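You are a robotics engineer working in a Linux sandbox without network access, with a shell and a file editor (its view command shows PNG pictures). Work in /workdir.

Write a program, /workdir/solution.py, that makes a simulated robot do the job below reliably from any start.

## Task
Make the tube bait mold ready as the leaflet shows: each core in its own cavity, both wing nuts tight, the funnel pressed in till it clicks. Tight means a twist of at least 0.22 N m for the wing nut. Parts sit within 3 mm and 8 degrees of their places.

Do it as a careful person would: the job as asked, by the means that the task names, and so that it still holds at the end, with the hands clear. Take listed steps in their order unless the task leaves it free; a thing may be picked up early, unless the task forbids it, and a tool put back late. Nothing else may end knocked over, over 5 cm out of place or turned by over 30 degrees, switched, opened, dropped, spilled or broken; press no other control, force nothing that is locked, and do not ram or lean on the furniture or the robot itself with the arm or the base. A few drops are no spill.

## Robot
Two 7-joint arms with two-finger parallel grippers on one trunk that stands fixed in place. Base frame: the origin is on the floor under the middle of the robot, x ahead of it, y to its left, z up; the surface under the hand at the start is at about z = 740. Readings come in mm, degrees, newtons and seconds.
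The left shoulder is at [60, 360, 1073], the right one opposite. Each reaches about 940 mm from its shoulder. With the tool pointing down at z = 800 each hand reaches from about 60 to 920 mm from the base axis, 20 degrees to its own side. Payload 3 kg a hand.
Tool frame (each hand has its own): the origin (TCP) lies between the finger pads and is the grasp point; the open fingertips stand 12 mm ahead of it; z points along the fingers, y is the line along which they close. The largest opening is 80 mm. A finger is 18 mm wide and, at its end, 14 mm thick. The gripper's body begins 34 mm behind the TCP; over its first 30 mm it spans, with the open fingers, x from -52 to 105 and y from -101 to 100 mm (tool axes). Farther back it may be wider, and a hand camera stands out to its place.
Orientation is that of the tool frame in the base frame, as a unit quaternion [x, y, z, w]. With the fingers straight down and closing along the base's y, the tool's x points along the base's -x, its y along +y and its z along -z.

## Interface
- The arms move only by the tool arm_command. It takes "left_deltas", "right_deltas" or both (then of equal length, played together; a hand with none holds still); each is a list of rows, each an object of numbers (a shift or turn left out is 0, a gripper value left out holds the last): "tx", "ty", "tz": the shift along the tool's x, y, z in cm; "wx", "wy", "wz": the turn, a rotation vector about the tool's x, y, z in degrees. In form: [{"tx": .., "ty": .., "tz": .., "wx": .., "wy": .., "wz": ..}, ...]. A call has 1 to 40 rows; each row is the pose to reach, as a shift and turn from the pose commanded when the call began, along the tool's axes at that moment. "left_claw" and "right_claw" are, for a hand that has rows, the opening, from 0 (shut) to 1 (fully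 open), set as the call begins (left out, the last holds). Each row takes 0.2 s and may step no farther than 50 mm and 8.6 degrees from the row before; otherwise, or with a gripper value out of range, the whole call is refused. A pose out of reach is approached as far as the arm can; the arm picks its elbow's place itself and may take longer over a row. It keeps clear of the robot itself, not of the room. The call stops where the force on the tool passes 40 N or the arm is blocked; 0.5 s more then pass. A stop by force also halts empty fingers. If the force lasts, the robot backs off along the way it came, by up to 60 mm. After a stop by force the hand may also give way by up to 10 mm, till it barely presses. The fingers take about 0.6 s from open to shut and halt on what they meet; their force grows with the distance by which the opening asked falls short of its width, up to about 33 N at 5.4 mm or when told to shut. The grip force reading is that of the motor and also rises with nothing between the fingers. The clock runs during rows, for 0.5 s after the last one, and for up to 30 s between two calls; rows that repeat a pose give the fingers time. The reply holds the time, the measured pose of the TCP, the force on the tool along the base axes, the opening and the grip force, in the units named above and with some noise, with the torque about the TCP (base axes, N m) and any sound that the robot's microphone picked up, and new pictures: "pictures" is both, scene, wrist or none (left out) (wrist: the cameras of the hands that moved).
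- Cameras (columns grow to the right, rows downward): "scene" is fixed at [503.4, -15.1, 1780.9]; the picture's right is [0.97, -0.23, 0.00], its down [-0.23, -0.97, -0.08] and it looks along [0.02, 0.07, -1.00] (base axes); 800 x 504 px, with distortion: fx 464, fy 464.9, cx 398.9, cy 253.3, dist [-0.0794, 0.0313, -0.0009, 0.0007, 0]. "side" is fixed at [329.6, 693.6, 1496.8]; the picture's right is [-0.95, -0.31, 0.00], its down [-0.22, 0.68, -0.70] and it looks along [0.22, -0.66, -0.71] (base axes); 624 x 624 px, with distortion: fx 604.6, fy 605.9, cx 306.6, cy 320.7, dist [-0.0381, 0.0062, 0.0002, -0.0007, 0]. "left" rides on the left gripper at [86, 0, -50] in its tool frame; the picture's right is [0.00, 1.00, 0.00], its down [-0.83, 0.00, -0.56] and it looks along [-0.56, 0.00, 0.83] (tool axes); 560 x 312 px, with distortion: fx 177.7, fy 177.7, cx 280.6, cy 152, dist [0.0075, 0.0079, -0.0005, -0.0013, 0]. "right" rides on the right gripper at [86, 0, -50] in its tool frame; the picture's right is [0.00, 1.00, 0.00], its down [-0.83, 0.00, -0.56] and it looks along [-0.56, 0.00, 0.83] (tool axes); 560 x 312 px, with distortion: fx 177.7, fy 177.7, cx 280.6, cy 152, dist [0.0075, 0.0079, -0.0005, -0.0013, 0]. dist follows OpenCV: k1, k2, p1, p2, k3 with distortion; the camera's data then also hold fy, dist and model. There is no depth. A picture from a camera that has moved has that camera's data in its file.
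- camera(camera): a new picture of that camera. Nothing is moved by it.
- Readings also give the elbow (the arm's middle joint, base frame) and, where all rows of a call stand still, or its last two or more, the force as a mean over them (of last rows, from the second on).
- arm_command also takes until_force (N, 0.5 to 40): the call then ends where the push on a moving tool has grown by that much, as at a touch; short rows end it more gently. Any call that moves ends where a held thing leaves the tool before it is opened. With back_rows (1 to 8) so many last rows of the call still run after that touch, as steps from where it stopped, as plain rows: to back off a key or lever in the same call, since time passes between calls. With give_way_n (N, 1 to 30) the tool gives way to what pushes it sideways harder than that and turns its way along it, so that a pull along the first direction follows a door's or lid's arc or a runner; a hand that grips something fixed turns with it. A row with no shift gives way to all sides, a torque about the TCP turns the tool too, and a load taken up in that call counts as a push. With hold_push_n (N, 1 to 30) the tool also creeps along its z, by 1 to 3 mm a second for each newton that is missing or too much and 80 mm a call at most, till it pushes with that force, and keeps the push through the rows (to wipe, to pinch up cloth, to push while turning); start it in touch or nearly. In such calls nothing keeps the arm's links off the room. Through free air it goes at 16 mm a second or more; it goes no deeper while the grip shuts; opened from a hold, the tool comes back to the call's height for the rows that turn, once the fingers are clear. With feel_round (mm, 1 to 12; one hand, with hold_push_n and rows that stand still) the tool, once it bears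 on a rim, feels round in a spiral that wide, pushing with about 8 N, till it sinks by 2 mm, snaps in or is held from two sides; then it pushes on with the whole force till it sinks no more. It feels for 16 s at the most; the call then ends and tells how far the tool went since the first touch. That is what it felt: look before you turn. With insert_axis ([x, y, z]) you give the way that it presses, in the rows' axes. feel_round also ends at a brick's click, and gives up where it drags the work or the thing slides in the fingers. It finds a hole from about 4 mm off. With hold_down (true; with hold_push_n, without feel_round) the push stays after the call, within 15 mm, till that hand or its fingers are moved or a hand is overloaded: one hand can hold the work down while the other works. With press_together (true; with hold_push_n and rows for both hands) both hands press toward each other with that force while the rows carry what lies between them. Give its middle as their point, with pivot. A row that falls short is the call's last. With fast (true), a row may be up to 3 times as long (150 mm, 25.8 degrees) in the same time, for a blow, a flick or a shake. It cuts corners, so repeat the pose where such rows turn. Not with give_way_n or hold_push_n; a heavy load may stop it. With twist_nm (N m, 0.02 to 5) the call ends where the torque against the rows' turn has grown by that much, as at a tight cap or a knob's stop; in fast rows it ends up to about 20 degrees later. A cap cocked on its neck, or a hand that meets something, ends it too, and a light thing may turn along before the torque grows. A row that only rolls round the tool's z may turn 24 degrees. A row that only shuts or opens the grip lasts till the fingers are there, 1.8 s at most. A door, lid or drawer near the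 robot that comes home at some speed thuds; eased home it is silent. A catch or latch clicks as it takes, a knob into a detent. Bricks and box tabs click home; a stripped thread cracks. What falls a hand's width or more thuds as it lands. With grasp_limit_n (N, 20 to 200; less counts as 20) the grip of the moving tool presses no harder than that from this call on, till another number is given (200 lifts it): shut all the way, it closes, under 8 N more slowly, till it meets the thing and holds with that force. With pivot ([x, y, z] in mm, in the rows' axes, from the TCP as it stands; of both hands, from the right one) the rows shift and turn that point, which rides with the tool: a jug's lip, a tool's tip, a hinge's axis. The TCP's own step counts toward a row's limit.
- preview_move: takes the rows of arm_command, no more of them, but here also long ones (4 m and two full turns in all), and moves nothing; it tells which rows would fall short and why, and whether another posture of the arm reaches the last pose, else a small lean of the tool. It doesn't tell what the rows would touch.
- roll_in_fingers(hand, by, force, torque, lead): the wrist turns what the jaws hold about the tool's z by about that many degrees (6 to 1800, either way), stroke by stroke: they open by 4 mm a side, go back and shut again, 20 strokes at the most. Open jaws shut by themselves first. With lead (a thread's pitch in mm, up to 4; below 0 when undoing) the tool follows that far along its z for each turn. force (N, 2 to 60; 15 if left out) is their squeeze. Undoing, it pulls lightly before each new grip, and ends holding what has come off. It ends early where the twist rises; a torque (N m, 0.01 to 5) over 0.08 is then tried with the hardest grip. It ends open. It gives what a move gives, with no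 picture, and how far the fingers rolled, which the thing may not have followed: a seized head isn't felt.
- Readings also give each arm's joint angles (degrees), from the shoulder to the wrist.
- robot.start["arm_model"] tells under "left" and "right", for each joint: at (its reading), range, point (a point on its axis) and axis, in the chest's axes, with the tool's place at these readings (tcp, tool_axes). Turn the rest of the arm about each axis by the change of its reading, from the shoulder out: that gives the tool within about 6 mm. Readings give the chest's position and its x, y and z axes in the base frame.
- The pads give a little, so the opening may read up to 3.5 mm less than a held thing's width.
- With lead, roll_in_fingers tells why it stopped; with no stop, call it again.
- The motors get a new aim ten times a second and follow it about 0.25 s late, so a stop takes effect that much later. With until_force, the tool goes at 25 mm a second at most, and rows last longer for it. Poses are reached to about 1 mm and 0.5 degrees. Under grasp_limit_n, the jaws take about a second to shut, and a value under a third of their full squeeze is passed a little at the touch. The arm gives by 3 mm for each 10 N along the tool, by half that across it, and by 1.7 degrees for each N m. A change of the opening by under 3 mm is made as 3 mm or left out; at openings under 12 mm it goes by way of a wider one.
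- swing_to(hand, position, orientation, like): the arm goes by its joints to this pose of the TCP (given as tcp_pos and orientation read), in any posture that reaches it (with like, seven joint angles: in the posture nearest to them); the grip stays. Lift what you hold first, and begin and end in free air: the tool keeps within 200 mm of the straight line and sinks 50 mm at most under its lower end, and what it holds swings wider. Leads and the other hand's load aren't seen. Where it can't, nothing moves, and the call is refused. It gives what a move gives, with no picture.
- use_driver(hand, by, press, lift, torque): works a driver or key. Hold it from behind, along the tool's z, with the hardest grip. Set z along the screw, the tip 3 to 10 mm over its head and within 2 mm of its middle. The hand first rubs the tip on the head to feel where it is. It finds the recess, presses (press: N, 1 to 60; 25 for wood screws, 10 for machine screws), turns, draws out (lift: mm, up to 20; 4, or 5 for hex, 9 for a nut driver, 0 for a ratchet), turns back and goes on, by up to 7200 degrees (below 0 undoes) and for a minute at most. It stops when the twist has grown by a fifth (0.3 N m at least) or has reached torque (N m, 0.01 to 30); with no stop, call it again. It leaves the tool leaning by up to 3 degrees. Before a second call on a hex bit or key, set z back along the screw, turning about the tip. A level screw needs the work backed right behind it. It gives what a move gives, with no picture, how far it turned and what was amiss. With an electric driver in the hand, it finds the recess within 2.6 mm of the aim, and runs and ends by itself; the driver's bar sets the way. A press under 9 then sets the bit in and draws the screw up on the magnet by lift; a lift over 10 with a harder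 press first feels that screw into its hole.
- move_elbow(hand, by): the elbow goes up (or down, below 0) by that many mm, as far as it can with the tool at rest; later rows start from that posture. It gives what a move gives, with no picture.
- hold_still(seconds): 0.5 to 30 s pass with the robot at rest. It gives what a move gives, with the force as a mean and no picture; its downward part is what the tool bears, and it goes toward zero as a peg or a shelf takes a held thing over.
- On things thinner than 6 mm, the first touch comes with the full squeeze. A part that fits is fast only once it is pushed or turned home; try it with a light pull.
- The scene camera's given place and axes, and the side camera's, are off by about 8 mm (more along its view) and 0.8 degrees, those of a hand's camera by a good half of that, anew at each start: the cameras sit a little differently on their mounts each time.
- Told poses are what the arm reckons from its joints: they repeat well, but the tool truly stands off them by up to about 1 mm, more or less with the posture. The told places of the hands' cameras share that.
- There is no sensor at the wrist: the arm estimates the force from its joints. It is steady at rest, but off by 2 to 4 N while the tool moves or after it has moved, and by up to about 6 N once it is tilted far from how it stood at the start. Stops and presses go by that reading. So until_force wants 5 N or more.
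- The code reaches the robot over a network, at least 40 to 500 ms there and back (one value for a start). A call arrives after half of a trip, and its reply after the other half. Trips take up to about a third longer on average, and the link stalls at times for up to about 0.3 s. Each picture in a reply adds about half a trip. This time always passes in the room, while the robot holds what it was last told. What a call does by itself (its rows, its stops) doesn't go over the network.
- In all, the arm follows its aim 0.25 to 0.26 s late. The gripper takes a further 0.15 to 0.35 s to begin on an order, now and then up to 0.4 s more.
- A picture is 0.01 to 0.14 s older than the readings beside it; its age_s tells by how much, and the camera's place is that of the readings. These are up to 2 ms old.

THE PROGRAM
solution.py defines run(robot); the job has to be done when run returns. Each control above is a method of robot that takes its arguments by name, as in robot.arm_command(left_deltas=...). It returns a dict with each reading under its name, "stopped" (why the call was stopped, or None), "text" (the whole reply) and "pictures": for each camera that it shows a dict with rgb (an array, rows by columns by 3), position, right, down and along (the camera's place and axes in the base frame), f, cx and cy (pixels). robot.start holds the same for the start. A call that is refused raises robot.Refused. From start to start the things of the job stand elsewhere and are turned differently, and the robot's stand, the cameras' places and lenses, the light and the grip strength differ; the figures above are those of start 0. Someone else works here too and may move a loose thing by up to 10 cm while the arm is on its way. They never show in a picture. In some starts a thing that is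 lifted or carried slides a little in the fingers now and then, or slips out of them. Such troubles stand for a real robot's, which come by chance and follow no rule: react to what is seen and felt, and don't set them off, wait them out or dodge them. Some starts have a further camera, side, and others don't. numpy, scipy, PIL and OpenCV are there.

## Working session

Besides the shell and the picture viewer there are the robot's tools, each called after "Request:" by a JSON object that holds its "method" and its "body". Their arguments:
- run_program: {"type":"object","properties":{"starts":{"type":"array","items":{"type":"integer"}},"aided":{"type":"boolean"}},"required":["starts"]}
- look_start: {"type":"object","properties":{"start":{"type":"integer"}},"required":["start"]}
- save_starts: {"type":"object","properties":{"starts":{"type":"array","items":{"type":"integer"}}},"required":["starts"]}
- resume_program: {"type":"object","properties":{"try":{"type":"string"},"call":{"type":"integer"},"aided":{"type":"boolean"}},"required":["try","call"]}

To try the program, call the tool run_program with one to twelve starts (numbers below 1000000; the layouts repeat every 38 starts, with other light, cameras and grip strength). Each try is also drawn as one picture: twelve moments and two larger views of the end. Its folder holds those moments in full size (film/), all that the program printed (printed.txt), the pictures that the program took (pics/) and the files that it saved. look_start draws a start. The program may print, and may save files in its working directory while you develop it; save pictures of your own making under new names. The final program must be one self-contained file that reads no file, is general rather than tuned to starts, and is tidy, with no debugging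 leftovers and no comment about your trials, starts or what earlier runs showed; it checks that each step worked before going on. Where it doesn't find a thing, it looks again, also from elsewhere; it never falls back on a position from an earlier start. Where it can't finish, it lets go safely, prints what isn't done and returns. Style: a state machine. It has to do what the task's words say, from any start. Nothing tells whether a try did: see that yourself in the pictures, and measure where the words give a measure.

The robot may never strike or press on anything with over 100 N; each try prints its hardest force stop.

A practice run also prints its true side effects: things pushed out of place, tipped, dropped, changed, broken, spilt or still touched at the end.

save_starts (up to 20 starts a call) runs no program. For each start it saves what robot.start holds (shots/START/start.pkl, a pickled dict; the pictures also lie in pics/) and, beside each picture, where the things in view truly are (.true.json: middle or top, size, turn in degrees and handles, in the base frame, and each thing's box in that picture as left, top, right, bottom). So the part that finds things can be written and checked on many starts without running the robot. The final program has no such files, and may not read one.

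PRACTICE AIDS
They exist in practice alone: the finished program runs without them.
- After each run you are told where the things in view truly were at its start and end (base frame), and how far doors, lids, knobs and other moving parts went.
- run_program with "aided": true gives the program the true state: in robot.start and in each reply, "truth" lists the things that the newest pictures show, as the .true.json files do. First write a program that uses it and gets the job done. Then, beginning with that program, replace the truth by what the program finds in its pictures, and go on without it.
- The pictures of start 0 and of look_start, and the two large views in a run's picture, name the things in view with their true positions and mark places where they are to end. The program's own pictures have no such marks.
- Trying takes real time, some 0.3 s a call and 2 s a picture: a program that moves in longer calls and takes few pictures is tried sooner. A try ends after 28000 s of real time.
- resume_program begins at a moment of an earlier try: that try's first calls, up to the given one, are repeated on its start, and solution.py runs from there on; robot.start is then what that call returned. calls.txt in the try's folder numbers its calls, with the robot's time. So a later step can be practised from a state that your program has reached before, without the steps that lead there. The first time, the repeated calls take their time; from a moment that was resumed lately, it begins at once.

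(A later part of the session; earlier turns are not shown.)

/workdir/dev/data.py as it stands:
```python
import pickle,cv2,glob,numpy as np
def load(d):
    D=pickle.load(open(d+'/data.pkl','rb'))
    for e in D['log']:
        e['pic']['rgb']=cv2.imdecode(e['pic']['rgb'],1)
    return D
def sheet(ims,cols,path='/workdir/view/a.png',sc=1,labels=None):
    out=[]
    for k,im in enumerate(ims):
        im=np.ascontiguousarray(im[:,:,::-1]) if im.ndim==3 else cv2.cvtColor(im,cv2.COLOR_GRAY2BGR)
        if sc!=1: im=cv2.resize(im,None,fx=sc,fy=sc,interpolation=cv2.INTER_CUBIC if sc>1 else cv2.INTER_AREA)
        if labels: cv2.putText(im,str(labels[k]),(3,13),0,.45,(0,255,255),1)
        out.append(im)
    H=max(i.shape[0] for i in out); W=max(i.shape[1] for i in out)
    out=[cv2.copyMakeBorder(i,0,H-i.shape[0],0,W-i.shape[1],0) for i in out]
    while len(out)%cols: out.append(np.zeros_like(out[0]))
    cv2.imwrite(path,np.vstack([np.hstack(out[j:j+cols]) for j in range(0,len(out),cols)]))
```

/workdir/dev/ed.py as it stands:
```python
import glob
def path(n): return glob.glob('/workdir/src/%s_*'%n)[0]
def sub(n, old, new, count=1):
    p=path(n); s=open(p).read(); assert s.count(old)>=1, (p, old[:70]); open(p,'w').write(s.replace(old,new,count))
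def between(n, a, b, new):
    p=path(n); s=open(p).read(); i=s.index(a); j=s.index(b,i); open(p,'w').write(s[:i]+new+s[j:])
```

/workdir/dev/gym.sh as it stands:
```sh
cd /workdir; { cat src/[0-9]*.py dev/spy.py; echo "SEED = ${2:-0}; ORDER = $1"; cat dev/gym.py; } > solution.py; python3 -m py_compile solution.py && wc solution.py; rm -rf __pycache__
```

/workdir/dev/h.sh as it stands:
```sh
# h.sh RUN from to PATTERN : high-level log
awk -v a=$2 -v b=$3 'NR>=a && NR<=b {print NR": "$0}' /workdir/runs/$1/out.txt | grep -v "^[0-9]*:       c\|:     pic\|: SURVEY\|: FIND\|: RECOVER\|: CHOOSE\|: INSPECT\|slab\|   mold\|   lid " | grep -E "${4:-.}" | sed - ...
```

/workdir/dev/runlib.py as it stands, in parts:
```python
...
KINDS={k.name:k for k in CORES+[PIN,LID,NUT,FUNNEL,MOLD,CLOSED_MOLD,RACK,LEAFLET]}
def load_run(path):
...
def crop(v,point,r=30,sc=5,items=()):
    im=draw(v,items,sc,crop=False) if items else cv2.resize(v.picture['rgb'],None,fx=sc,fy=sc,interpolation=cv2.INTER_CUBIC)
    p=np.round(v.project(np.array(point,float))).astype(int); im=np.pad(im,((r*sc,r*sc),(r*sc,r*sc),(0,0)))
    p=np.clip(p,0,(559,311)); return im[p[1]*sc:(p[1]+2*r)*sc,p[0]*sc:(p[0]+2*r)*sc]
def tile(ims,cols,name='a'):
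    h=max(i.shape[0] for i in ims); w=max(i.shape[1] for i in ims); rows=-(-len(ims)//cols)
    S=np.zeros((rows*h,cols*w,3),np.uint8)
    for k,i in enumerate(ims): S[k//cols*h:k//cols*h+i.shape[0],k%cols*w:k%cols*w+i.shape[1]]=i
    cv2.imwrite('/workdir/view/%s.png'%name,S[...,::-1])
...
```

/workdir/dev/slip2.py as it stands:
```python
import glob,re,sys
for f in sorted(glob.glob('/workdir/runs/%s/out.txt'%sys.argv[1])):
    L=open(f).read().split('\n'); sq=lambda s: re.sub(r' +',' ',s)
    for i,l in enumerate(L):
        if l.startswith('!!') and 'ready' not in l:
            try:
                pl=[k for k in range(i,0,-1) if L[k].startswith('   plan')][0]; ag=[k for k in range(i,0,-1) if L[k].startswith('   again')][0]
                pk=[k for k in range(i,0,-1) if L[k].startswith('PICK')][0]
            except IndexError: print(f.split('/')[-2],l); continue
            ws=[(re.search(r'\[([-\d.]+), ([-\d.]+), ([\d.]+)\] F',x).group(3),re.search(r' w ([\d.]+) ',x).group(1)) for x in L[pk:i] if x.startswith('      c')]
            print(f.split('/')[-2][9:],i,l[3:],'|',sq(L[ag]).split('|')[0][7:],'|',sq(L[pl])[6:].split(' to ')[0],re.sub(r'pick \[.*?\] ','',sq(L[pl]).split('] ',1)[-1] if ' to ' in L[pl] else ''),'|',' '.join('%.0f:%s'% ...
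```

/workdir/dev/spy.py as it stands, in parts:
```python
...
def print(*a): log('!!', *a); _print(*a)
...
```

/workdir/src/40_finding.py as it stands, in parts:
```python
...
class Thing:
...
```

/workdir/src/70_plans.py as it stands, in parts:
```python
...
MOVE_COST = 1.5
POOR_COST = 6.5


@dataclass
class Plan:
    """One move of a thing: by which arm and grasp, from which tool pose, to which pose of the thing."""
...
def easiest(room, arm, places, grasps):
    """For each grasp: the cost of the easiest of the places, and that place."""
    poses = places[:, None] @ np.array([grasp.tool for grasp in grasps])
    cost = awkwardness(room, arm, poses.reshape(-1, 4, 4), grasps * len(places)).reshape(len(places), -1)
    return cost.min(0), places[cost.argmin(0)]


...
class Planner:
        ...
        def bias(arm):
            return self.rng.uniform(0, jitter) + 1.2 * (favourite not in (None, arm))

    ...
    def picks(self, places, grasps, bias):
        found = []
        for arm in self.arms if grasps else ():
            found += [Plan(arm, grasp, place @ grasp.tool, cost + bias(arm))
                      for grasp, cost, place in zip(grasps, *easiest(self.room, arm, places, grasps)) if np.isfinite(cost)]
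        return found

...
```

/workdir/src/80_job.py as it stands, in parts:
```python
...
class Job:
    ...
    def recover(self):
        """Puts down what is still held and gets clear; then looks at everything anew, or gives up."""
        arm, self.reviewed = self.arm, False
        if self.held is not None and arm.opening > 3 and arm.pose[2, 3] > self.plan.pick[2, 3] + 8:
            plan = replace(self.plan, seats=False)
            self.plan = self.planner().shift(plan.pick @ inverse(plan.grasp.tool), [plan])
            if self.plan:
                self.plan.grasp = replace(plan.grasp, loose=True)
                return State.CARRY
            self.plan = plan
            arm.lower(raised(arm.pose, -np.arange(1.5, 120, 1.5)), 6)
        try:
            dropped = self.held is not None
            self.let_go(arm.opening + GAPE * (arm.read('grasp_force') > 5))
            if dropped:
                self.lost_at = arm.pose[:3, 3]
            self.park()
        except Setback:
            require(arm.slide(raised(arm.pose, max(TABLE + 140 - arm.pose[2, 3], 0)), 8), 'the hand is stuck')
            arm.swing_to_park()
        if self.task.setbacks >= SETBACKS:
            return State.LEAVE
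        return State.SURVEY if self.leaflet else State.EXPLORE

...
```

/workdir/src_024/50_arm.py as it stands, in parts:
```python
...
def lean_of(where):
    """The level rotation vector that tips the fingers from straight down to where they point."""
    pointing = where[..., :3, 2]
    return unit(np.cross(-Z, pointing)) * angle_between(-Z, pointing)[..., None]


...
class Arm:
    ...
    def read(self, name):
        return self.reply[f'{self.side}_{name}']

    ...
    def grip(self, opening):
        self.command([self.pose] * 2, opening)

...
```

```bash
cd /workdir; python3 - <<'EOF'
exec(open('/workdir/dev/ed.py').read())
sub(70,"""            found += [Plan(arm, grasp, place @ grasp.tool, cost + bias(arm))
                      for grasp, cost, place in zip(grasps, *easiest(self.room, arm, places, grasps)) if np.isfinite(cost)]
""","""            costs, chosen = easiest(self.room, arm, places, grasps)
            tools = chosen @ np.array([grasp.tool for grasp in grasps])
            costs += np.linalg.norm(lean_of(tools), axis=1) > SURE_LEAN
            found += [Plan(arm, grasp, tool, cost + bias(arm)) for grasp, tool, cost in zip(grasps, tools, costs) if np.isfinite(cost)]
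""")
sub(70,"POOR_COST = 6.5\n","POOR_COST = 6.5\nSURE_LEAN = 47.5\n")
sub(80,"""        arm, self.reviewed = self.arm, False
""","""        arm, self.reviewed = self.arm, False
        if self.held is not None:
            arm.grip(0)
""")
EOF
sh dev/gym.sh "[['first dowel pin']*5+['blue core']*3, ['red core']*3+['first dowel pin']*5, ['first dowel pin']*4+['funnel']*2+['green core']*3]" 5
```

```text
  2095  12559 104255 solution.py
```

Request:
{"method": "run_program", "body": {"starts": [5,15,12,40,44,51,61,66], "aided": true}}

```text
start 5: the program ran to its end; ended at 2398 s after 802 calls; force stops 0; side effects: none; picture: runs/027_start5/film.png
truly, at the start (base frame, mm): mold core middle [603.0, 262.0, 751.0], turned -98.0 degrees; mold core middle [478.0, 497.0, 751.0], turned -94.0 degrees; mold core middle [456.0, 302.0, 751.0], turned -153.0 degrees; mold core middle [561.0, 460.0, 751.0], turned -180.0 degrees; dowel pin middle [461.0, 139.0, 753.0], turned 11.0 degrees; dowel pin middle [710.0, -61.0, 753.0], turned 65.0 degrees; upper mold half middle [535.0, -122.0, 763.0], turned -65.0 degrees; wing nut middle [550.0, 329.0, 748.0], turned -15.0 degrees; wing nut middle [479.0, 66.0, 748.0], turned -76.0 degrees; sprue funnel middle [639.0, -125.0, 751.0], turned -79.0 degrees; pin rack middle [715.0, -180.0, 748.0], turned -90.0 degrees
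truly, at the end (base frame, mm): mold core middle [603.0, 262.0, 751.0], turned -98.0 degrees; mold core middle [478.0, 497.0, 751.0], turned -94.0 degrees; mold core middle [496.0, 298.0, 751.0], turned -42.0 degrees; mold core middle [561.0, 460.0, 751.0], turned -180.0 degrees; dowel pin middle [455.0, 156.0, 745.0], turned -116.0 degrees; dowel pin middle [710.0, -61.0, 753.0], turned 65.0 degrees; upper mold half middle [535.0, -122.0, 763.0], turned -65.0 degrees; wing nut middle [550.0, 329.0, 748.0], turned -15.0 degrees; wing nut middle [479.0, 66.0, 748.0], turned -76.0 degrees; sprue funnel middle [640.0, -125.0, 751.0], turned -80.0 degrees
first dowel pin: gym drop
first dowel pin: gym drop
first dowel pin: gym drop
first dowel pin: it is not where it was seen
first dowel pin: gym drop
funnel: gym drop
funnel: gym drop
green core: gym drop
green core: gym drop
green core: gym drop
Not done: green core, funnel, first dowel pin, red core, yellow core, blue core, second dowel pin, upper half, first wing nut, second wing nut.

start 15: the program ran to its end; ended at 2071 s after 775 calls; force stops 0; side effects: none; picture: runs/027_start15/film.png
truly, at the start (base frame, mm): mold core middle [718.0, 249.0, 751.0], turned 120.0 degrees; mold core middle [551.0, 112.0, 751.0], turned 137.0 degrees; mold core middle [710.0, 345.0, 751.0], turned 57.0 degrees; mold core middle [645.0, 162.0, 751.0], turned 86.0 degrees; dowel pin middle [834.0, -191.0, 753.0], turned -162.0 degrees; dowel pin middle [777.0, -5.0, 753.0], turned -19.0 degrees; upper mold half middle [603.0, -369.0, 763.0], turned -13.0 degrees; wing nut middle [589.0, -48.0, 748.0], turned 33.0 degrees; wing nut middle [556.0, -144.0, 748.0], turned 179.0 degrees; sprue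 funnel middle [789.0, 72.0, 751.0], turned 35.0 degrees; pin rack middle [765.0, -280.0, 748.0], turned -90.0 degrees
truly, at the end (base frame, mm): mold core middle [701.0, 229.0, 751.0], turned 112.0 degrees; mold core middle [551.0, 112.0, 751.0], turned 137.0 degrees; mold core middle [710.0, 345.0, 751.0], turned 57.0 degrees; mold core middle [645.0, 162.0, 751.0], turned 86.0 degrees; dowel pin middle [834.0, -191.0, 753.0], turned -162.0 degrees; dowel pin middle [537.0, 231.0, 745.0], turned -119.0 degrees; upper mold half middle [603.0, -369.0, 763.0], turned -13.0 degrees; wing nut middle [589.0, -48.0, 748.0], turned 33.0 degrees; wing nut middle [556.0, -144.0, 748.0], turned 179.0 degrees; sprue funnel middle [789.0, 72.0, 751.0], turned 35.0 degrees
red core: gym drop
red core: gym drop
red core: gym drop
first dowel pin: gym drop
first dowel pin: gym drop
first dowel pin: gym drop
first dowel pin: gym drop
first dowel pin: gym drop
Not done: first dowel pin, red core, yellow core, green core, blue core, second dowel pin, upper half, first wing nut, second wing nut, funnel.

start 12: the program ran to its end; ended at 2418 s after 863 calls; force stops 0; side effects: none; picture: runs/027_start12/film.png
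truly, at the start (base frame, mm): mold core middle [439.0, 251.0, 751.0], turned -57.0 degrees; mold core middle [691.0, 181.0, 751.0], turned -28.0 degrees; mold core middle [636.0, 231.0, 751.0], turned -2.0 degrees; mold core middle [643.0, 377.0, 751.0], turned 86.0 degrees; dowel pin middle [740.0, 19.0, 753.0], turned 4.0 degrees; dowel pin middle [686.0, -85.0, 753.0], turned 37.0 degrees; upper mold half middle [576.0, -345.0, 763.0], turned -44.0 degrees; wing nut middle [442.0, 145.0, 748.0], turned 150.0 degrees; wing nut middle [444.0, -181.0, 748.0], turned -88.0 degrees; sprue funnel middle [444.0, -69.0, 751.0], turned -155.0 degrees; pin rack middle [715.0, -230.0, 748.0], turned -90.0 degrees; mold leaflet middle [925.0, 81.0, 873.0], turned -97.0 degrees
truly, at the end (base frame, mm): mold core middle [439.0, 251.0, 751.0], turned -57.0 degrees; mold core middle [691.0, 181.0, 751.0], turned -28.0 degrees; mold core middle [629.0, 229.0, 751.0], turned 16.0 degrees; mold core middle [579.0, 188.0, 751.0], turned -107.0 degrees; dowel pin middle [476.0, 62.0, 745.0], turned -99.0 degrees; dowel pin middle [755.0, -76.0, 745.0], turned 168.0 degrees; upper mold half middle [576.0, -345.0, 763.0], turned -44.0 degrees; wing nut middle [442.0, 145.0, 748.0], turned 150.0 degrees; wing nut middle [444.0, -181.0, 748.0], turned -88.0 degrees; sprue funnel middle [444.0, -69.0, 751.0], turned -155.0 degrees
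first dowel pin: gym drop
first dowel pin: gym drop
first dowel pin: it is not where it was seen
first dowel pin: gym drop
first dowel pin: gym drop
first dowel pin: gym drop
blue core: gym drop
blue core: gym drop
blue core: gym drop
Not done: blue core, first dowel pin, red core, yellow core, green core, second dowel pin, upper half, first wing nut, second wing nut, funnel.

start 40: the program ran to its end; ended at 2543 s after 919 calls; force stops 0; side effects: none; picture: runs/027_start40/film.png
truly, at the start (base frame, mm): mold core middle [623.0, 319.0, 751.0], turned -77.0 degrees; mold core middle [601.0, 264.0, 751.0], turned -52.0 degrees; mold core middle [775.0, 220.0, 751.0], turned -106.0 degrees; mold core middle [748.0, 319.0, 751.0], turned 161.0 degrees; dowel pin middle [722.0, -353.0, 753.0], turned 180.0 degrees; dowel pin middle [722.0, -145.0, 753.0], turned -117.0 degrees; upper mold half middle [637.0, -190.0, 763.0], turned -88.0 degrees; wing nut middle [573.0, 74.0, 748.0], turned 95.0 degrees; wing nut middle [542.0, -166.0, 748.0], turned -140.0 degrees; sprue funnel middle [841.0, -189.0, 751.0], turned -95.0 degrees; pin rack middle [765.0, -230.0, 748.0], turned -90.0 degrees; mold leaflet middle [928.0, 138.0, 873.0], turned -92.0 degrees
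truly, at the end (base frame, mm): 
first dowel pin: gym drop
first dowel pin: it has slipped
first dowel pin: it is no longer where it was
first dowel pin: gym drop
first dowel pin: gym drop
first dowel pin: gym drop
funnel: it has slipped
funnel: gym drop
funnel: gym drop
green core: gym drop
green core: gym drop
green core: gym drop
Not done: green core, funnel, first dowel pin, red core, yellow core, blue core, second dowel pin, upper half, first wing nut, second wing nut.

start 44: the program ran to its end; ended at 2030 s after 730 calls; force stops 0; side effects: none; picture: runs/027_start44/film.png
truly, at the start (base frame, mm): mold core middle [714.0, 112.0, 751.0], turned -23.0 degrees; mold core middle [683.0, 278.0, 751.0], turned 95.0 degrees; mold core middle [619.0, 208.0, 751.0], turned -32.0 degrees; mold core middle [441.0, 90.0, 751.0], turned -79.0 degrees; dowel pin middle [617.0, 131.0, 753.0], turned -138.0 degrees; dowel pin middle [789.0, -333.0, 753.0], turned -49.0 degrees; upper mold half middle [539.0, -184.0, 763.0], turned 58.0 degrees; wing nut middle [759.0, -109.0, 748.0], turned -136.0 degrees; wing nut middle [378.0, 100.0, 748.0], turned -61.0 degrees; sprue funnel middle [414.0, -37.0, 751.0], turned 153.0 degrees; pin rack middle [665.0, -230.0, 748.0], turned -90.0 degrees; mold leaflet middle [901.0, 63.0, 873.0], turned -89.0 degrees
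truly, at the end (base frame, mm): mold core middle [714.0, 112.0, 751.0], turned -23.0 degrees; mold core middle [683.0, 278.0, 751.0], turned 95.0 degrees; mold core middle [619.0, 208.0, 751.0], turned -32.0 degrees; mold core middle [441.0, 92.0, 751.0], turned -74.0 degrees; dowel pin middle [510.0, 228.0, 745.0], turned 159.0 degrees; dowel pin middle [789.0, -333.0, 753.0], turned -49.0 degrees; upper mold half middle [539.0, -184.0, 763.0], turned 58.0 degrees; wing nut middle [759.0, -109.0, 748.0], turned -136.0 degrees; wing nut middle [378.0, 100.0, 748.0], turned -61.0 degrees; sprue funnel middle [414.0, -37.0, 751.0], turned 153.0 degrees
first dowel pin: gym drop
first dowel pin: gym drop
first dowel pin: gym drop
first dowel pin: gym drop
first dowel pin: gym drop
blue core: gym drop
blue core: gym drop
blue core: gym drop
Not done: blue core, first dowel pin, red core, yellow core, green core, second dowel pin, upper half, first wing nut, second wing nut, funnel.

start 51: the program ran to its end; ended at 2466 s after 827 calls; force stops 0; side effects: none; picture: runs/027_start51/film.png
truly, at the start (base frame, mm): mold core middle [545.0, 156.0, 751.0], turned -171.0 degrees; mold core middle [800.0, 37.0, 751.0], turned 66.0 degrees; mold core middle [550.0, 283.0, 751.0], turned -162.0 degrees; mold core middle [673.0, 284.0, 751.0], turned -143.0 degrees; dowel pin middle [464.0, -237.0, 753.0], turned -49.0 degrees; dowel pin middle [874.0, -306.0, 753.0], turned -167.0 degrees; upper mold half middle [563.0, -257.0, 763.0], turned -102.0 degrees; wing nut middle [511.0, 15.0, 748.0], turned -66.0 degrees; wing nut middle [776.0, -164.0, 748.0], turned 8.0 degrees; sprue funnel middle [834.0, -77.0, 751.0], turned 127.0 degrees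; pin rack middle [765.0, -280.0, 748.0], turned -90.0 degrees
truly, at the end (base frame, mm): mold core middle [545.0, 156.0, 751.0], turned -171.0 degrees; mold core middle [800.0, 37.0, 751.0], turned 66.0 degrees; mold core middle [609.0, 112.0, 748.0], turned 154.0 degrees; mold core middle [673.0, 284.0, 751.0], turned -143.0 degrees; dowel pin middle [720.0, 180.0, 745.0], turned -39.0 degrees; dowel pin middle [874.0, -306.0, 753.0], turned -167.0 degrees; upper mold half middle [563.0, -257.0, 763.0], turned -102.0 degrees; wing nut middle [511.0, 15.0, 748.0], turned -66.0 degrees; wing nut middle [776.0, -164.0, 748.0], turned 8.0 degrees; sprue funnel middle [544.0, -79.0, 751.0], turned -70.0 degrees
first dowel pin: gym drop
first dowel pin: gym drop
first dowel pin: gym drop
first dowel pin: gym drop
funnel: gym drop
funnel: gym drop
green core: it is no longer where it was
green core: gym drop
green core: gym drop
green core: gym drop
Not done: green core, funnel, first dowel pin, red core, yellow core, blue core, second dowel pin, upper half, first wing nut, second wing nut.

start 61: the program ran to its end; ended at 1956 s after 688 calls; force stops 0; side effects: none; picture: runs/027_start61/film.png
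truly, at the start (base frame, mm): mold core middle [772.0, 199.0, 751.0], turned 99.0 degrees; mold core middle [621.0, 134.0, 751.0], turned -151.0 degrees; mold core middle [520.0, -65.0, 751.0], turned 148.0 degrees; mold core middle [516.0, 269.0, 751.0], turned 165.0 degrees; dowel pin middle [547.0, 14.0, 753.0], turned 134.0 degrees; dowel pin middle [579.0, -159.0, 753.0], turned 119.0 degrees; upper mold half middle [538.0, -402.0, 763.0], turned 84.0 degrees; wing nut middle [754.0, -106.0, 748.0], turned 28.0 degrees; wing nut middle [508.0, 86.0, 748.0], turned -93.0 degrees; sprue funnel middle [851.0, -253.0, 751.0], turned 136.0 degrees; pin rack middle [765.0, -280.0, 748.0], turned -90.0 degrees
truly, at the end (base frame, mm): mold core middle [772.0, 199.0, 751.0], turned 99.0 degrees; mold core middle [621.0, 134.0, 751.0], turned -151.0 degrees; mold core middle [520.0, -65.0, 751.0], turned 148.0 degrees; mold core middle [541.0, 207.0, 751.0], turned -177.0 degrees; dowel pin middle [570.0, 18.0, 745.0], turned -92.0 degrees; dowel pin middle [579.0, -159.0, 753.0], turned 119.0 degrees; upper mold half middle [538.0, -402.0, 763.0], turned 84.0 degrees; wing nut middle [754.0, -106.0, 748.0], turned 28.0 degrees; wing nut middle [508.0, 86.0, 748.0], turned -93.0 degrees; sprue funnel middle [851.0, -253.0, 751.0], turned 136.0 degrees
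first dowel pin: gym drop
first dowel pin: gym drop
first dowel pin: gym drop
first dowel pin: gym drop
first dowel pin: gym drop
blue core: gym drop
blue core: gym drop
blue core: gym drop
Not done: blue core, first dowel pin, red core, yellow core, green core, second dowel pin, upper half, first wing nut, second wing nut, funnel.

start 66: the program ran to its end; ended at 2436 s after 912 calls; force stops 0; side effects: none; picture: runs/027_start66/film.png
truly, at the start (base frame, mm): mold core middle [629.0, 335.0, 751.0], turned -173.0 degrees; mold core middle [712.0, 201.0, 751.0], turned -173.0 degrees; mold core middle [467.0, 130.0, 751.0], turned 129.0 degrees; mold core middle [607.0, 261.0, 751.0], turned 0.0 degrees; dowel pin middle [762.0, -42.0, 753.0], turned 135.0 degrees; dowel pin middle [453.0, -167.0, 753.0], turned -79.0 degrees; upper mold half middle [505.0, -403.0, 763.0], turned 9.0 degrees; wing nut middle [575.0, -142.0, 748.0], turned 101.0 degrees; wing nut middle [586.0, -267.0, 748.0], turned -47.0 degrees; sprue funnel middle [728.0, -374.0, 751.0], turned 14.0 degrees; pin rack middle [715.0, -230.0, 748.0], turned -90.0 degrees
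truly, at the end (base frame, mm): mold core middle [495.0, 249.0, 751.0], turned -149.0 degrees; mold core middle [712.0, 201.0, 751.0], turned -173.0 degrees; mold core middle [467.0, 130.0, 751.0], turned 129.0 degrees; mold core middle [606.0, 261.0, 751.0], turned 1.0 degrees; dowel pin middle [481.0, 30.0, 753.0], turned 104.0 degrees; dowel pin middle [453.0, -167.0, 753.0], turned -79.0 degrees; upper mold half middle [505.0, -403.0, 763.0], turned 9.0 degrees; wing nut middle [575.0, -142.0, 748.0], turned 101.0 degrees; wing nut middle [586.0, -267.0, 748.0], turned -47.0 degrees; sprue funnel middle [728.0, -374.0, 751.0], turned 14.0 degrees
red core: gym drop
red core: gym drop
red core: gym drop
first dowel pin: gym drop
first dowel pin: it is no longer where it was
first dowel pin: it is no longer where it was
first dowel pin: gym drop
first dowel pin: gym drop
first dowel pin: gym drop
first dowel pin: gym drop
Not done: first dowel pin, red core, yellow core, green core, blue core, second dowel pin, upper half, first wing nut, second wing nut, funnel.
```

```bash
cd /workdir; for f in runs/027_*/out.txt; do echo -n "${f:9:8} "; grep DROPPED $f | sed -e 's/ *DROPPED \(first \)\?\(dowel \)\?//; s/ after / /; s/ moves /m/; s/ setbacks.*/s/; s/ core//' | tr '\n' ','; echo; done; python3 dev/slip2.py '027_*' | grep -v "gym drop" | cut -c1-260
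```

```text
start12/ pin 1m0s,pin 2m1s,pin 4m2s,pin 3m1s,pin 4m1s,blue 1m0s,blue 2m1s,blue 8m1s,
start15/ red 1m0s,red 2m1s,red 2m1s,pin 1m0s,pin 2m1s,pin 4m1s,pin 3m1s,pin 4m1s,
start40/ pin 1m0s,pin 6m3s,pin 3m1s,pin 3m1s,funnel 3m1s,funnel 2m1s,green 1m0s,green 2m1s,green 2m1s,
start44/ pin 1m0s,pin 4m1s,pin 3m1s,pin 3m1s,pin 3m1s,blue 1m0s,blue 2m1s,blue 2m1s,
start5/o pin 1m0s,pin 3m1s,pin 2m1s,pin 3m2s,funnel 1m0s,funnel 2m1s,green 1m0s,green 2m1s,green 5m1s,
start51/ pin 1m0s,pin 3m1s,pin 3m1s,pin 2m1s,funnel 2m0s,funnel 2m1s,green 2m1s,green 2m1s,green 2m1s,
start61/ pin 1m0s,pin 3m1s,pin 2m1s,pin 4m1s,pin 2m1s,blue 1m0s,blue 2m1s,blue 2m1s,
start66/ red 1m0s,red 4m1s,red 3m1s,pin 1m0s,pin 6m3s,pin 2m1s,pin 2m1s,pin 3m1s,
12 375 first dowel pin: it is not where it was seen | dowel pin q0.38 [724. 35.1 744.8] yaw 44 tilt 90  | left cost 9.1 w 10 lean [3.4 3.7] [ 5. -0.] | 781:79.8 782:79.8 802:79.8 802:79.8
12 1500 Not done: blue core, first dowel pin, red core, yellow core, green core, second dowel pin, upper half, first wing nut, second wing nut, funnel. | blue core q1.06 [548.2 378.1 751.2] yaw -122 tilt 0  | left cost 0.1 seats w 16 pick [531.8 388.9 765. ] l
15 1333 Not done: first dowel pin, red core, yellow core, green core, blue core, second dowel pin, upper half, first wing nut, second wing nut, funnel. | dowel pin q1.21 [540.6 240. 752.9] yaw 0 tilt 0  | left cost 0.1 seats w 10 pick [541. 239.6 766.5] lean [
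40 301 first dowel pin: it has slipped | dowel pin q0.69 [518.4 -11. 744.9] yaw 60 tilt 90  | right cost 6.3 w 10 lean [-22.4 -39. ] [ -0. -45.] | 755:24.3 755:24.3 755:8.2 831:0.0
40 405 first dowel pin: it is no longer where it was | dowel pin q0.84 [535.7 148.6 744.6] yaw -2 tilt 90  | left cost 6.4 w 10 lean [-30. 0.9] [52. 30.] | 805:24.1 821:24.1 791:24.1 791:24.1
40 997 funnel: it has slipped | funnel q0.97 [ 841.2 -189.3 750.1] yaw 176 tilt 73 [182, 183] | right cost 4.9 w 25.5 lean [ 0.6 -14.5] [1. 1.7] | 794:39.4 761:39.4 761:24.4 822:0.0
40 1637 Not done: green core, funnel, first dowel pin, red core, yellow core, blue core, second dowel pin, upper half, first wing nut, second wing nut. | green core q0.91 [774.5 219.5 751.2] yaw -103 tilt 0 [280, 281] | left cost 0.7 seats w 16 pick [757.6 222
44 1256 Not done: blue core, first dowel pin, red core, yellow core, green core, second dowel pin, upper half, first wing nut, second wing nut, funnel. | blue core q0.98 [441.6 92.3 751.5] yaw -74 tilt 0  | left cost 0.3 seats w 16 pick [423. 85.8 765.2] lean 
5 534 first dowel pin: it is not where it was seen | dowel pin q0.03 [487.1 157.1 744.9] yaw 62 tilt 90  | right cost 6.7 w 10 lean [-15.1 -25.9] [ -0. -60.] | 799:79.8 799:79.8 799:79.8 799:79.8
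5 1415 Not done: green core, funnel, first dowel pin, red core, yellow core, blue core, second dowel pin, upper half, first wing nut, second wing nut. | green core q0.96 [468. 354. 751.3] yaw -30 tilt 0  | left cost 0.2 seats w 16 pick [460.4 338.6 765.1] lean
51 1001 green core: it is no longer where it was | green core q1.02 [549.9 282.9 751.2] yaw -164 tilt 0  | left cost 0.0 seats w 16 pick [545.1 299.3 765.1] lean [ 0. -0.] [-0.1 -0. ]  | 825:80.1 825:30.4 800:30.4 800:30.4
51 1444 Not done: green core, funnel, first dowel pin, red core, yellow core, blue core, second dowel pin, upper half, first wing nut, second wing nut. | green core q1.06 [611.3 202.6 751.3] yaw -166 tilt 0  | left cost 0.4 seats w 16 pick [605.2 218.8 764.8] 
61 1197 Not done: blue core, first dowel pin, red core, yellow core, green core, second dowel pin, upper half, first wing nut, second wing nut, funnel. | blue core q1.07 [542. 206.2 751.1] yaw -177 tilt 0  | left cost 0.2 seats w 16 pick [541.9 225.8 764.9] le
66 729 first dowel pin: it is no longer where it was | dowel pin q0.80 [479.4 19.8 744.9] yaw 124 tilt 90  | right cost 6.7 w 10 lean [ 16.9 -24.8] [-52. -30.] | 812:79.9 812:24.5 791:24.5 791:24.5
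66 835 first dowel pin: it is no longer where it was | dowel pin q0.68 [478.8 21.2 744.6] yaw 119 tilt 90  | right cost 6.7 w 10 lean [ 14.5 -26.3] [ -0. -60.] | 812:24.5 823:24.5 791:24.5 791:24.5
66 1579 Not done: first dowel pin, red core, yellow core, green core, blue core, second dowel pin, upper half, first wing nut, second wing nut, funnel. | dowel pin q1.15 [480.9 30.7 752.8] yaw 0 tilt 0  | left cost 0.3 seats w 10 pick [481.7 31.2 766.4] lean [
```

```bash
cd /workdir; grep -B1 "no longer" runs/027_start{40,51,66}/out.txt | grep judge | sed -e 's/  */ /g' | cut -c1-150; n=$(grep -n "DROPPED blue" runs/027_start12/out.txt | sed -n 2p | cut -d: -f1); sh dev/h.sh 027_start12 $n 1500 "again|PICK|plan" 150 | grep -B2 PICK | grep -v "PICK\|^--" | sed -e 's/pick \[[^]]*\]//; s/ \[[0-9, ]*\]$//' | paste - - | cut -c1-230; cat > /tmp/v.py <<'EOF'
exec(open('/workdir/dev/runlib.py').read())
ims=[]
for run in ('027_start40','027_start66','027_start51'):
    V,F=load_run('runs/'+run)
    for e in F:
        if e['fit']=='judge' and e['state']=='pick' and e['q']<0.45:
            v=V[e['views'][0]]; t=Thing(KINDS[e['kind']],e['pose']); print(run,e['kind'],e['q'])
            ims.append(crop(v,t.centre,40,4)); ims.append(crop(v,t.centre,40,4,[(t.kind.shape,t.pose)]))
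tile(ims,4)
EOF
python3 /tmp/v.py; grep -n "def draw" -A12 dev/lib.py | head -20
```

```text
runs/027_start40/out.txt- judge dowel pin q-0.03 [535.8 148.5 744.6] yaw -2 tilt 90 | off [ 25.8 -84.5 -0.4] yaw 2 tilt 90 [77]
runs/027_start51/out.txt- judge green core q0.00 [549.8 283.1 751.2] yaw -164 tilt 0 | off [-59.2 54.1 0.2] yaw -169 tilt 0 [186]
runs/027_start66/out.txt- judge dowel pin q0.28 [479.3 19.5 744.9] yaw 124 tilt 90 | off [ 0.3 -0.5 -0.1] yaw 120 tilt 90 [132]
runs/027_start66/out.txt- judge dowel pin q0.26 [478.6 21.3 744.6] yaw 119 tilt 90 | off [-0.4 1.3 -0.4] yaw 120 tilt 90 [153]
1220: again blue core q1.11 [661.9 262.6 752.7] yaw 130 tilt 15 | off [-0.1 -0.4 5.7] yaw -52 tilt 162	1221: plan left cost 1.6 to [530. 210. 751.5] w 16  lean [ 10.1 -11.1] [ 0. -0.]
1250: again blue core q1.06 [553. 209.3 751.1] yaw 88 tilt 180 | off [ 0. -0.7 0.1] yaw 90 tilt 180	1251: plan left cost 12.3 to [530. 210. 751.2] w 16  lean [ 0. -0.] [0. 0.]
1283: again blue core q0.93 [510.7 210.1 750.9] yaw -89 tilt 180 | off [ 0.7 0.1 -0.1] yaw -90 tilt 180	1284: plan right cost 12.3 to [530. 210. 751.2] w 16  lean [ 0.1 -5. ] [-2.5 -4.3]
1310: again blue core q0.99 [513.8 220.8 751.1] yaw -122 tilt 180 | off [0.8 0.8 0.1] yaw -120 tilt 180	1311: plan right cost 10.8 to [530. 210. 751.2] w 16  lean [ 0. -0.] [ 0. -0.]
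1340: again blue core q0.99 [519.7 227.6 751.7] yaw -150 tilt 180 | off [0.7 0.6 0.7] yaw -150 tilt 180	1341: plan left cost 9.8 to [530. 390. 747.7] w 16  lean [-26. -14.9] [52. 30.]
1369: again blue core q1.06 [529.4 387.4 767.5] yaw -148 tilt 90 | off [0.4 0.4 0.5] yaw -149 tilt 90	1370: plan left cost 5.0 to [530. 390. 751.5] w 16  lean [-25.4 -15.9] [30. 52.]
1397: again blue core q1.06 [548.2 378.1 751.2] yaw -122 tilt 0 | off [ 0.2 -0.9 0.2] yaw -120 tilt 0	1398: plan left cost 0.1 seats w 16  lean [-4.2 2.6] [-4.9 -0.3]
027_start40 dowel pin -0.028352364010646152
027_start40 dowel pin 0.36813272184503526
027_start66 dowel pin 0.2797390042678732
027_start66 dowel pin 0.2646453443189605
027_start66 dowel pin 0.3401646760769743
027_start66 dowel pin 0.3885217064895298
027_start51 green core 0.0002080586086204664
15:def draw(v,items,sc=3,pad=14,crop=True,mask=False):
16-    im=cv2.resize(v.picture['rgb'],None,fx=sc,fy=sc,interpolation=cv2.INTER_CUBIC); P=[]
17-    if mask:
18-        m=cv2.resize(v.free,None,fx=sc,fy=sc,interpolation=cv2.INTER_NEAREST)>.5; im[~m]=im[~m]//2+np.array([0,0,90],np.uint8)
19-    for s,T in items:
20-        l=trace(s,T,v); P.append(l.pixels)
21-        for p,b in zip(l.pixels,l.bounding):
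22-            q=np.round((p+.5)*sc-.5).astype(int); im[q[1],q[0]]=(0,255,255) if b else (255,0,255)
23-            if sc>=4: im[q[1]:q[1]+2,q[0]:q[0]+2]=im[q[1],q[0]]
24-    P=np.vstack(P)
25-    if crop and len(P):
26-        a=np.maximum(P.min(0)-pad,0).astype(int)*sc; b=(P.max(0)+pad).astype(int)*sc; im=im[a[1]:b[1],a[0]:b[0]]
27-    return im
```

View /workdir/view/a.png

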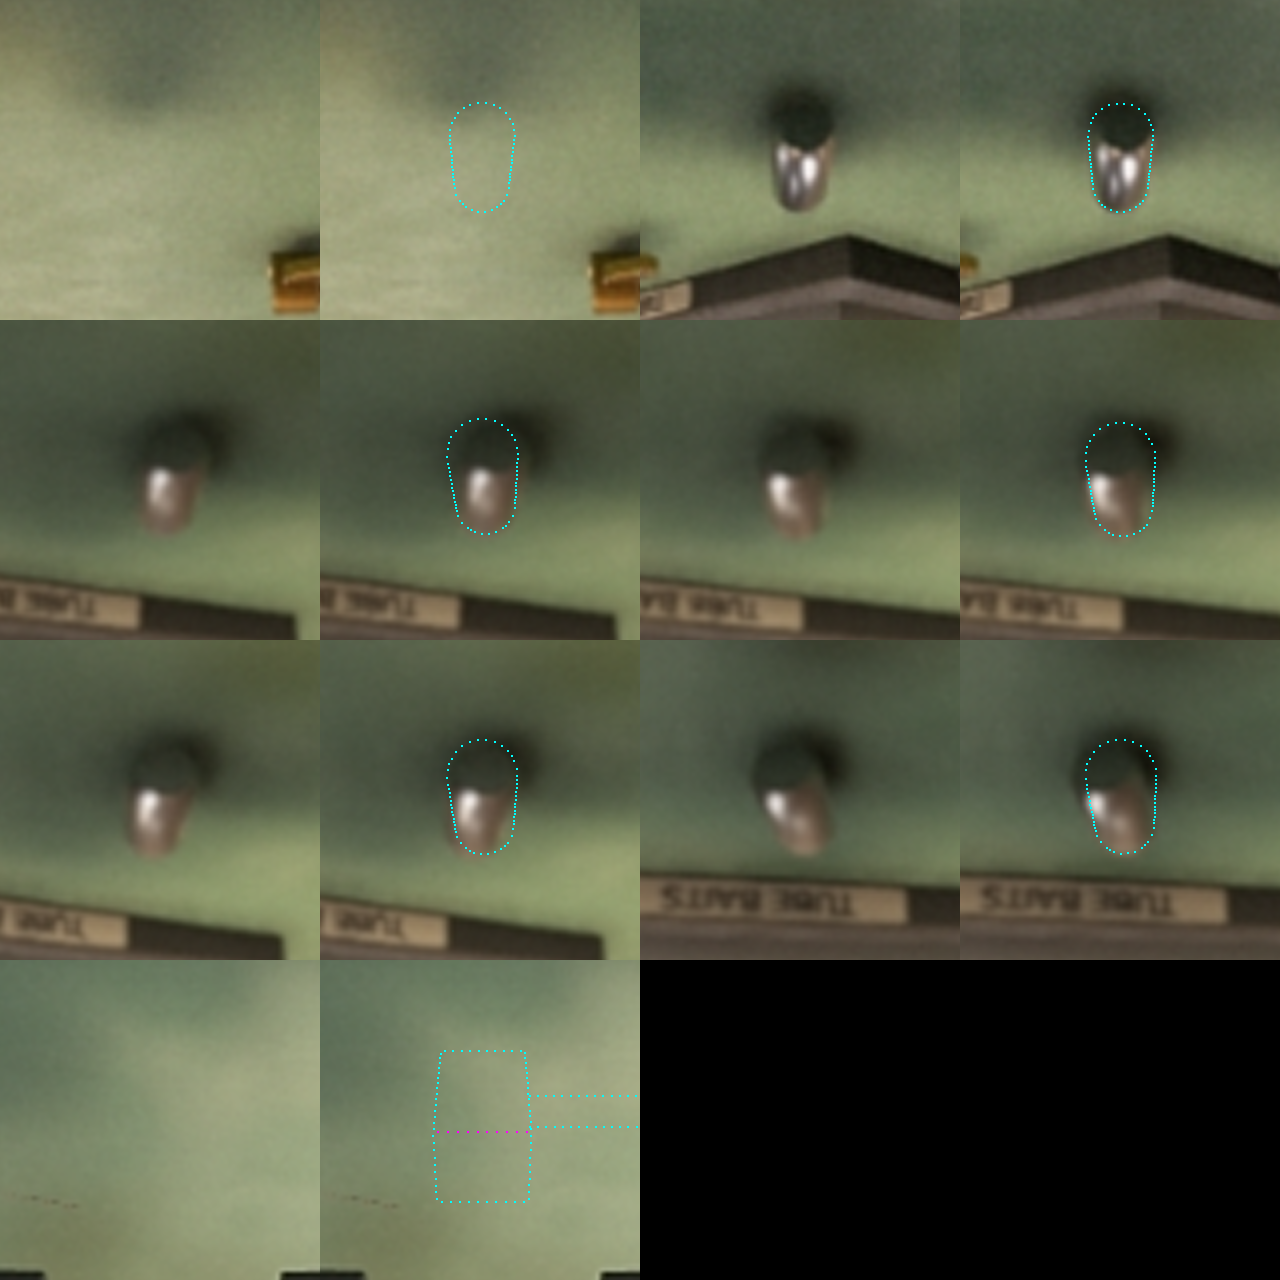

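```bash
cd /workdir; sh dev/h.sh 027_start12 1235 1345 "again|plan" 150 | sed -e 's/pick \[[^]]*\]//; s/ \[[0-9, ]*\]$//; s/|.*//' | cut -c1-120; for r in 2 3 4; do echo core $r; python3 dev/t19.py core $r 0 2 12 & python3 dev/t19.py core $r 3 5 7; wait; done
```

```text
1239: plan left cost 0.1 seats w 16  lean [ 0. -0.] [ 0.1 -0.3]
1250: again blue core q1.06 [553. 209.3 751.1] yaw 88 tilt 180 
1251: plan left cost 12.3 to [530. 210. 751.2] w 16  lean [ 0. -0.] [0. 0.]
1269: plan right cost 10.6 to [530. 210. 747.7] w 16  lean [ -0. -45.] [45. -0.]
1283: again blue core q0.93 [510.7 210.1 750.9] yaw -89 tilt 180 
1284: plan right cost 12.3 to [530. 210. 751.2] w 16  lean [ 0.1 -5. ] [-2.5 -4.3]
1301: plan right cost 10.6 to [530. 210. 747.7] w 16  lean [-22.5 -39. ] [45. -0.]
1310: again blue core q0.99 [513.8 220.8 751.1] yaw -122 tilt 180 
1311: plan right cost 10.8 to [530. 210. 751.2] w 16  lean [ 0. -0.] [ 0. -0.]
1328: plan left cost 9.7 to [550. 380. 747.7] w 16  lean [-26. -15.] [52. 30.]
1340: again blue core q0.99 [519.7 227.6 751.7] yaw -150 tilt 180 
1341: plan left cost 9.8 to [530. 390. 747.7] w 16  lean [-26. -14.9] [52. 30.]
core 2
0 l8.9[w16 30>30]r5.7l0.1 l7.3[w16 5>5]r5.7l0.1 r5.6[w16 50>40]l0.0 9s
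3 r6.2[w16 50>40]l0.1 l5.6[w16 50>40]l0.1 l7.4[w16 5>5]l5.5l0.2 9s
2 r10.4[w16 30>30]r6.2r0.0 l7.3[w16 0>0]l5.5l0.1 r5.9[w16 45>45]r0.1 8s
5 l7.4[w16 0>0]l6.1l0.0 r7.3[w16 5>5]r5.7r0.1 l7.3[w16 0>0]l6.1l0.1 9s
12 l6.2[w16 50>40]l0.1 r9.0[w16 20>20]l5.8r0.1 l5.8[w16 45>45]r0.2 7s
7 l6.4[w16 50>40]r0.1 r7.4[w16 5>5]r5.6r0.1 r5.8[w16 50>40]l0.1 8s
core 3
0 r7.7[w16 30>30]r4.4l0.1 l5.5[w16 30>60]l0.4 r11.7[w16 40>40]l5.2l0.1 7s
3 l4.7[w16 45>45]l0.2 r4.7[w16 45>45]l0.1 r7.7[w16 30>30]l4.4l0.1 8s
5 l5.3[w16 30>60]l0.1 l4.6[w16 45>45]r0.1 r9.0[w16 25>25]r4.9l0.1 7s
2 l5.1[w16 30>60]r0.0 l7.8[w16 30>30]l5.1l0.2 l5.1[w16 30>60]l0.1 10s
7 r4.8[w16 45>45]r0.2 l4.7[w16 30>60]l0.1 l4.8[w16 45>45]r0.0 7s
12 l4.4[w16 45>45]l0.2 r7.7[w16 30>30]r4.7l0.3 r9.3[w16 25>25]r4.8r0.3 6s
core 4
0 r10.0[w16 5>5]r8.6l4.7r0.0 l10.2[w16 10>10]l8.7l4.5l0.1 l8.5[w16 30>60]l5.0l0.1 20s
3 r9.6[w16 30>60]l6.1l0.1 r8.6[w16 30>60]l4.8r0.2 l4.6L[w22 24>24]r9.1r4.6r0.2 24s
5 l11.1[w16 5>5]r9.0l5.1r0.0 l10.3[w16 5>5]r8.8l4.5l0.1 l11.3[w16 5>5]l9.3r4.4l0.1 17s
2 l10.2[w16 5>5]l8.8r4.6l0.2 l8.9[w16 30>60]r4.8l0.2 l8.9[w16 30>60]r4.9l0.2 21s
12 l10.1[w16 0>0]r8.5l4.6l0.1 l9.3[w16 30>60]r4.8l0.1 l9.0[w16 30>60]r4.9l0.2 16s
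7 l8.7[w16 30>60]r4.9r0.1 r11.1[w16 25>25]l9.2r4.6l0.1 l10.4[w16 45>45]r4.7r0.0 16s
```

```bash
cd /workdir && ls && wc -l src/* && cat dev/build.sh
```

```text
dev
pics
runs
shots
solution.py
src
src_021
src_022
src_024
start0
view
  154 src/10_geometry.py
  224 src/20_parts.py
  263 src/30_views.py
  275 src/40_finding.py
  205 src/50_arm.py
   99 src/60_room.py
  181 src/70_plans.py
  590 src/80_job.py
 1991 total
cd /workdir
if [ "$1" = final ]; then cat src/[0-9]*.py > solution.py
elif [ -n "$1" ]; then { cat src/[0-9]*.py dev/spy.py; echo "SEED = ${2:-0}; CHANCE = $1"; cat dev/inject.py; } > solution.py
else cat src/[0-9]*.py dev/spy.py > solution.py; fi; python3 -m py_compile solution.py && wc solution.py; rm -rf __pycache__
```

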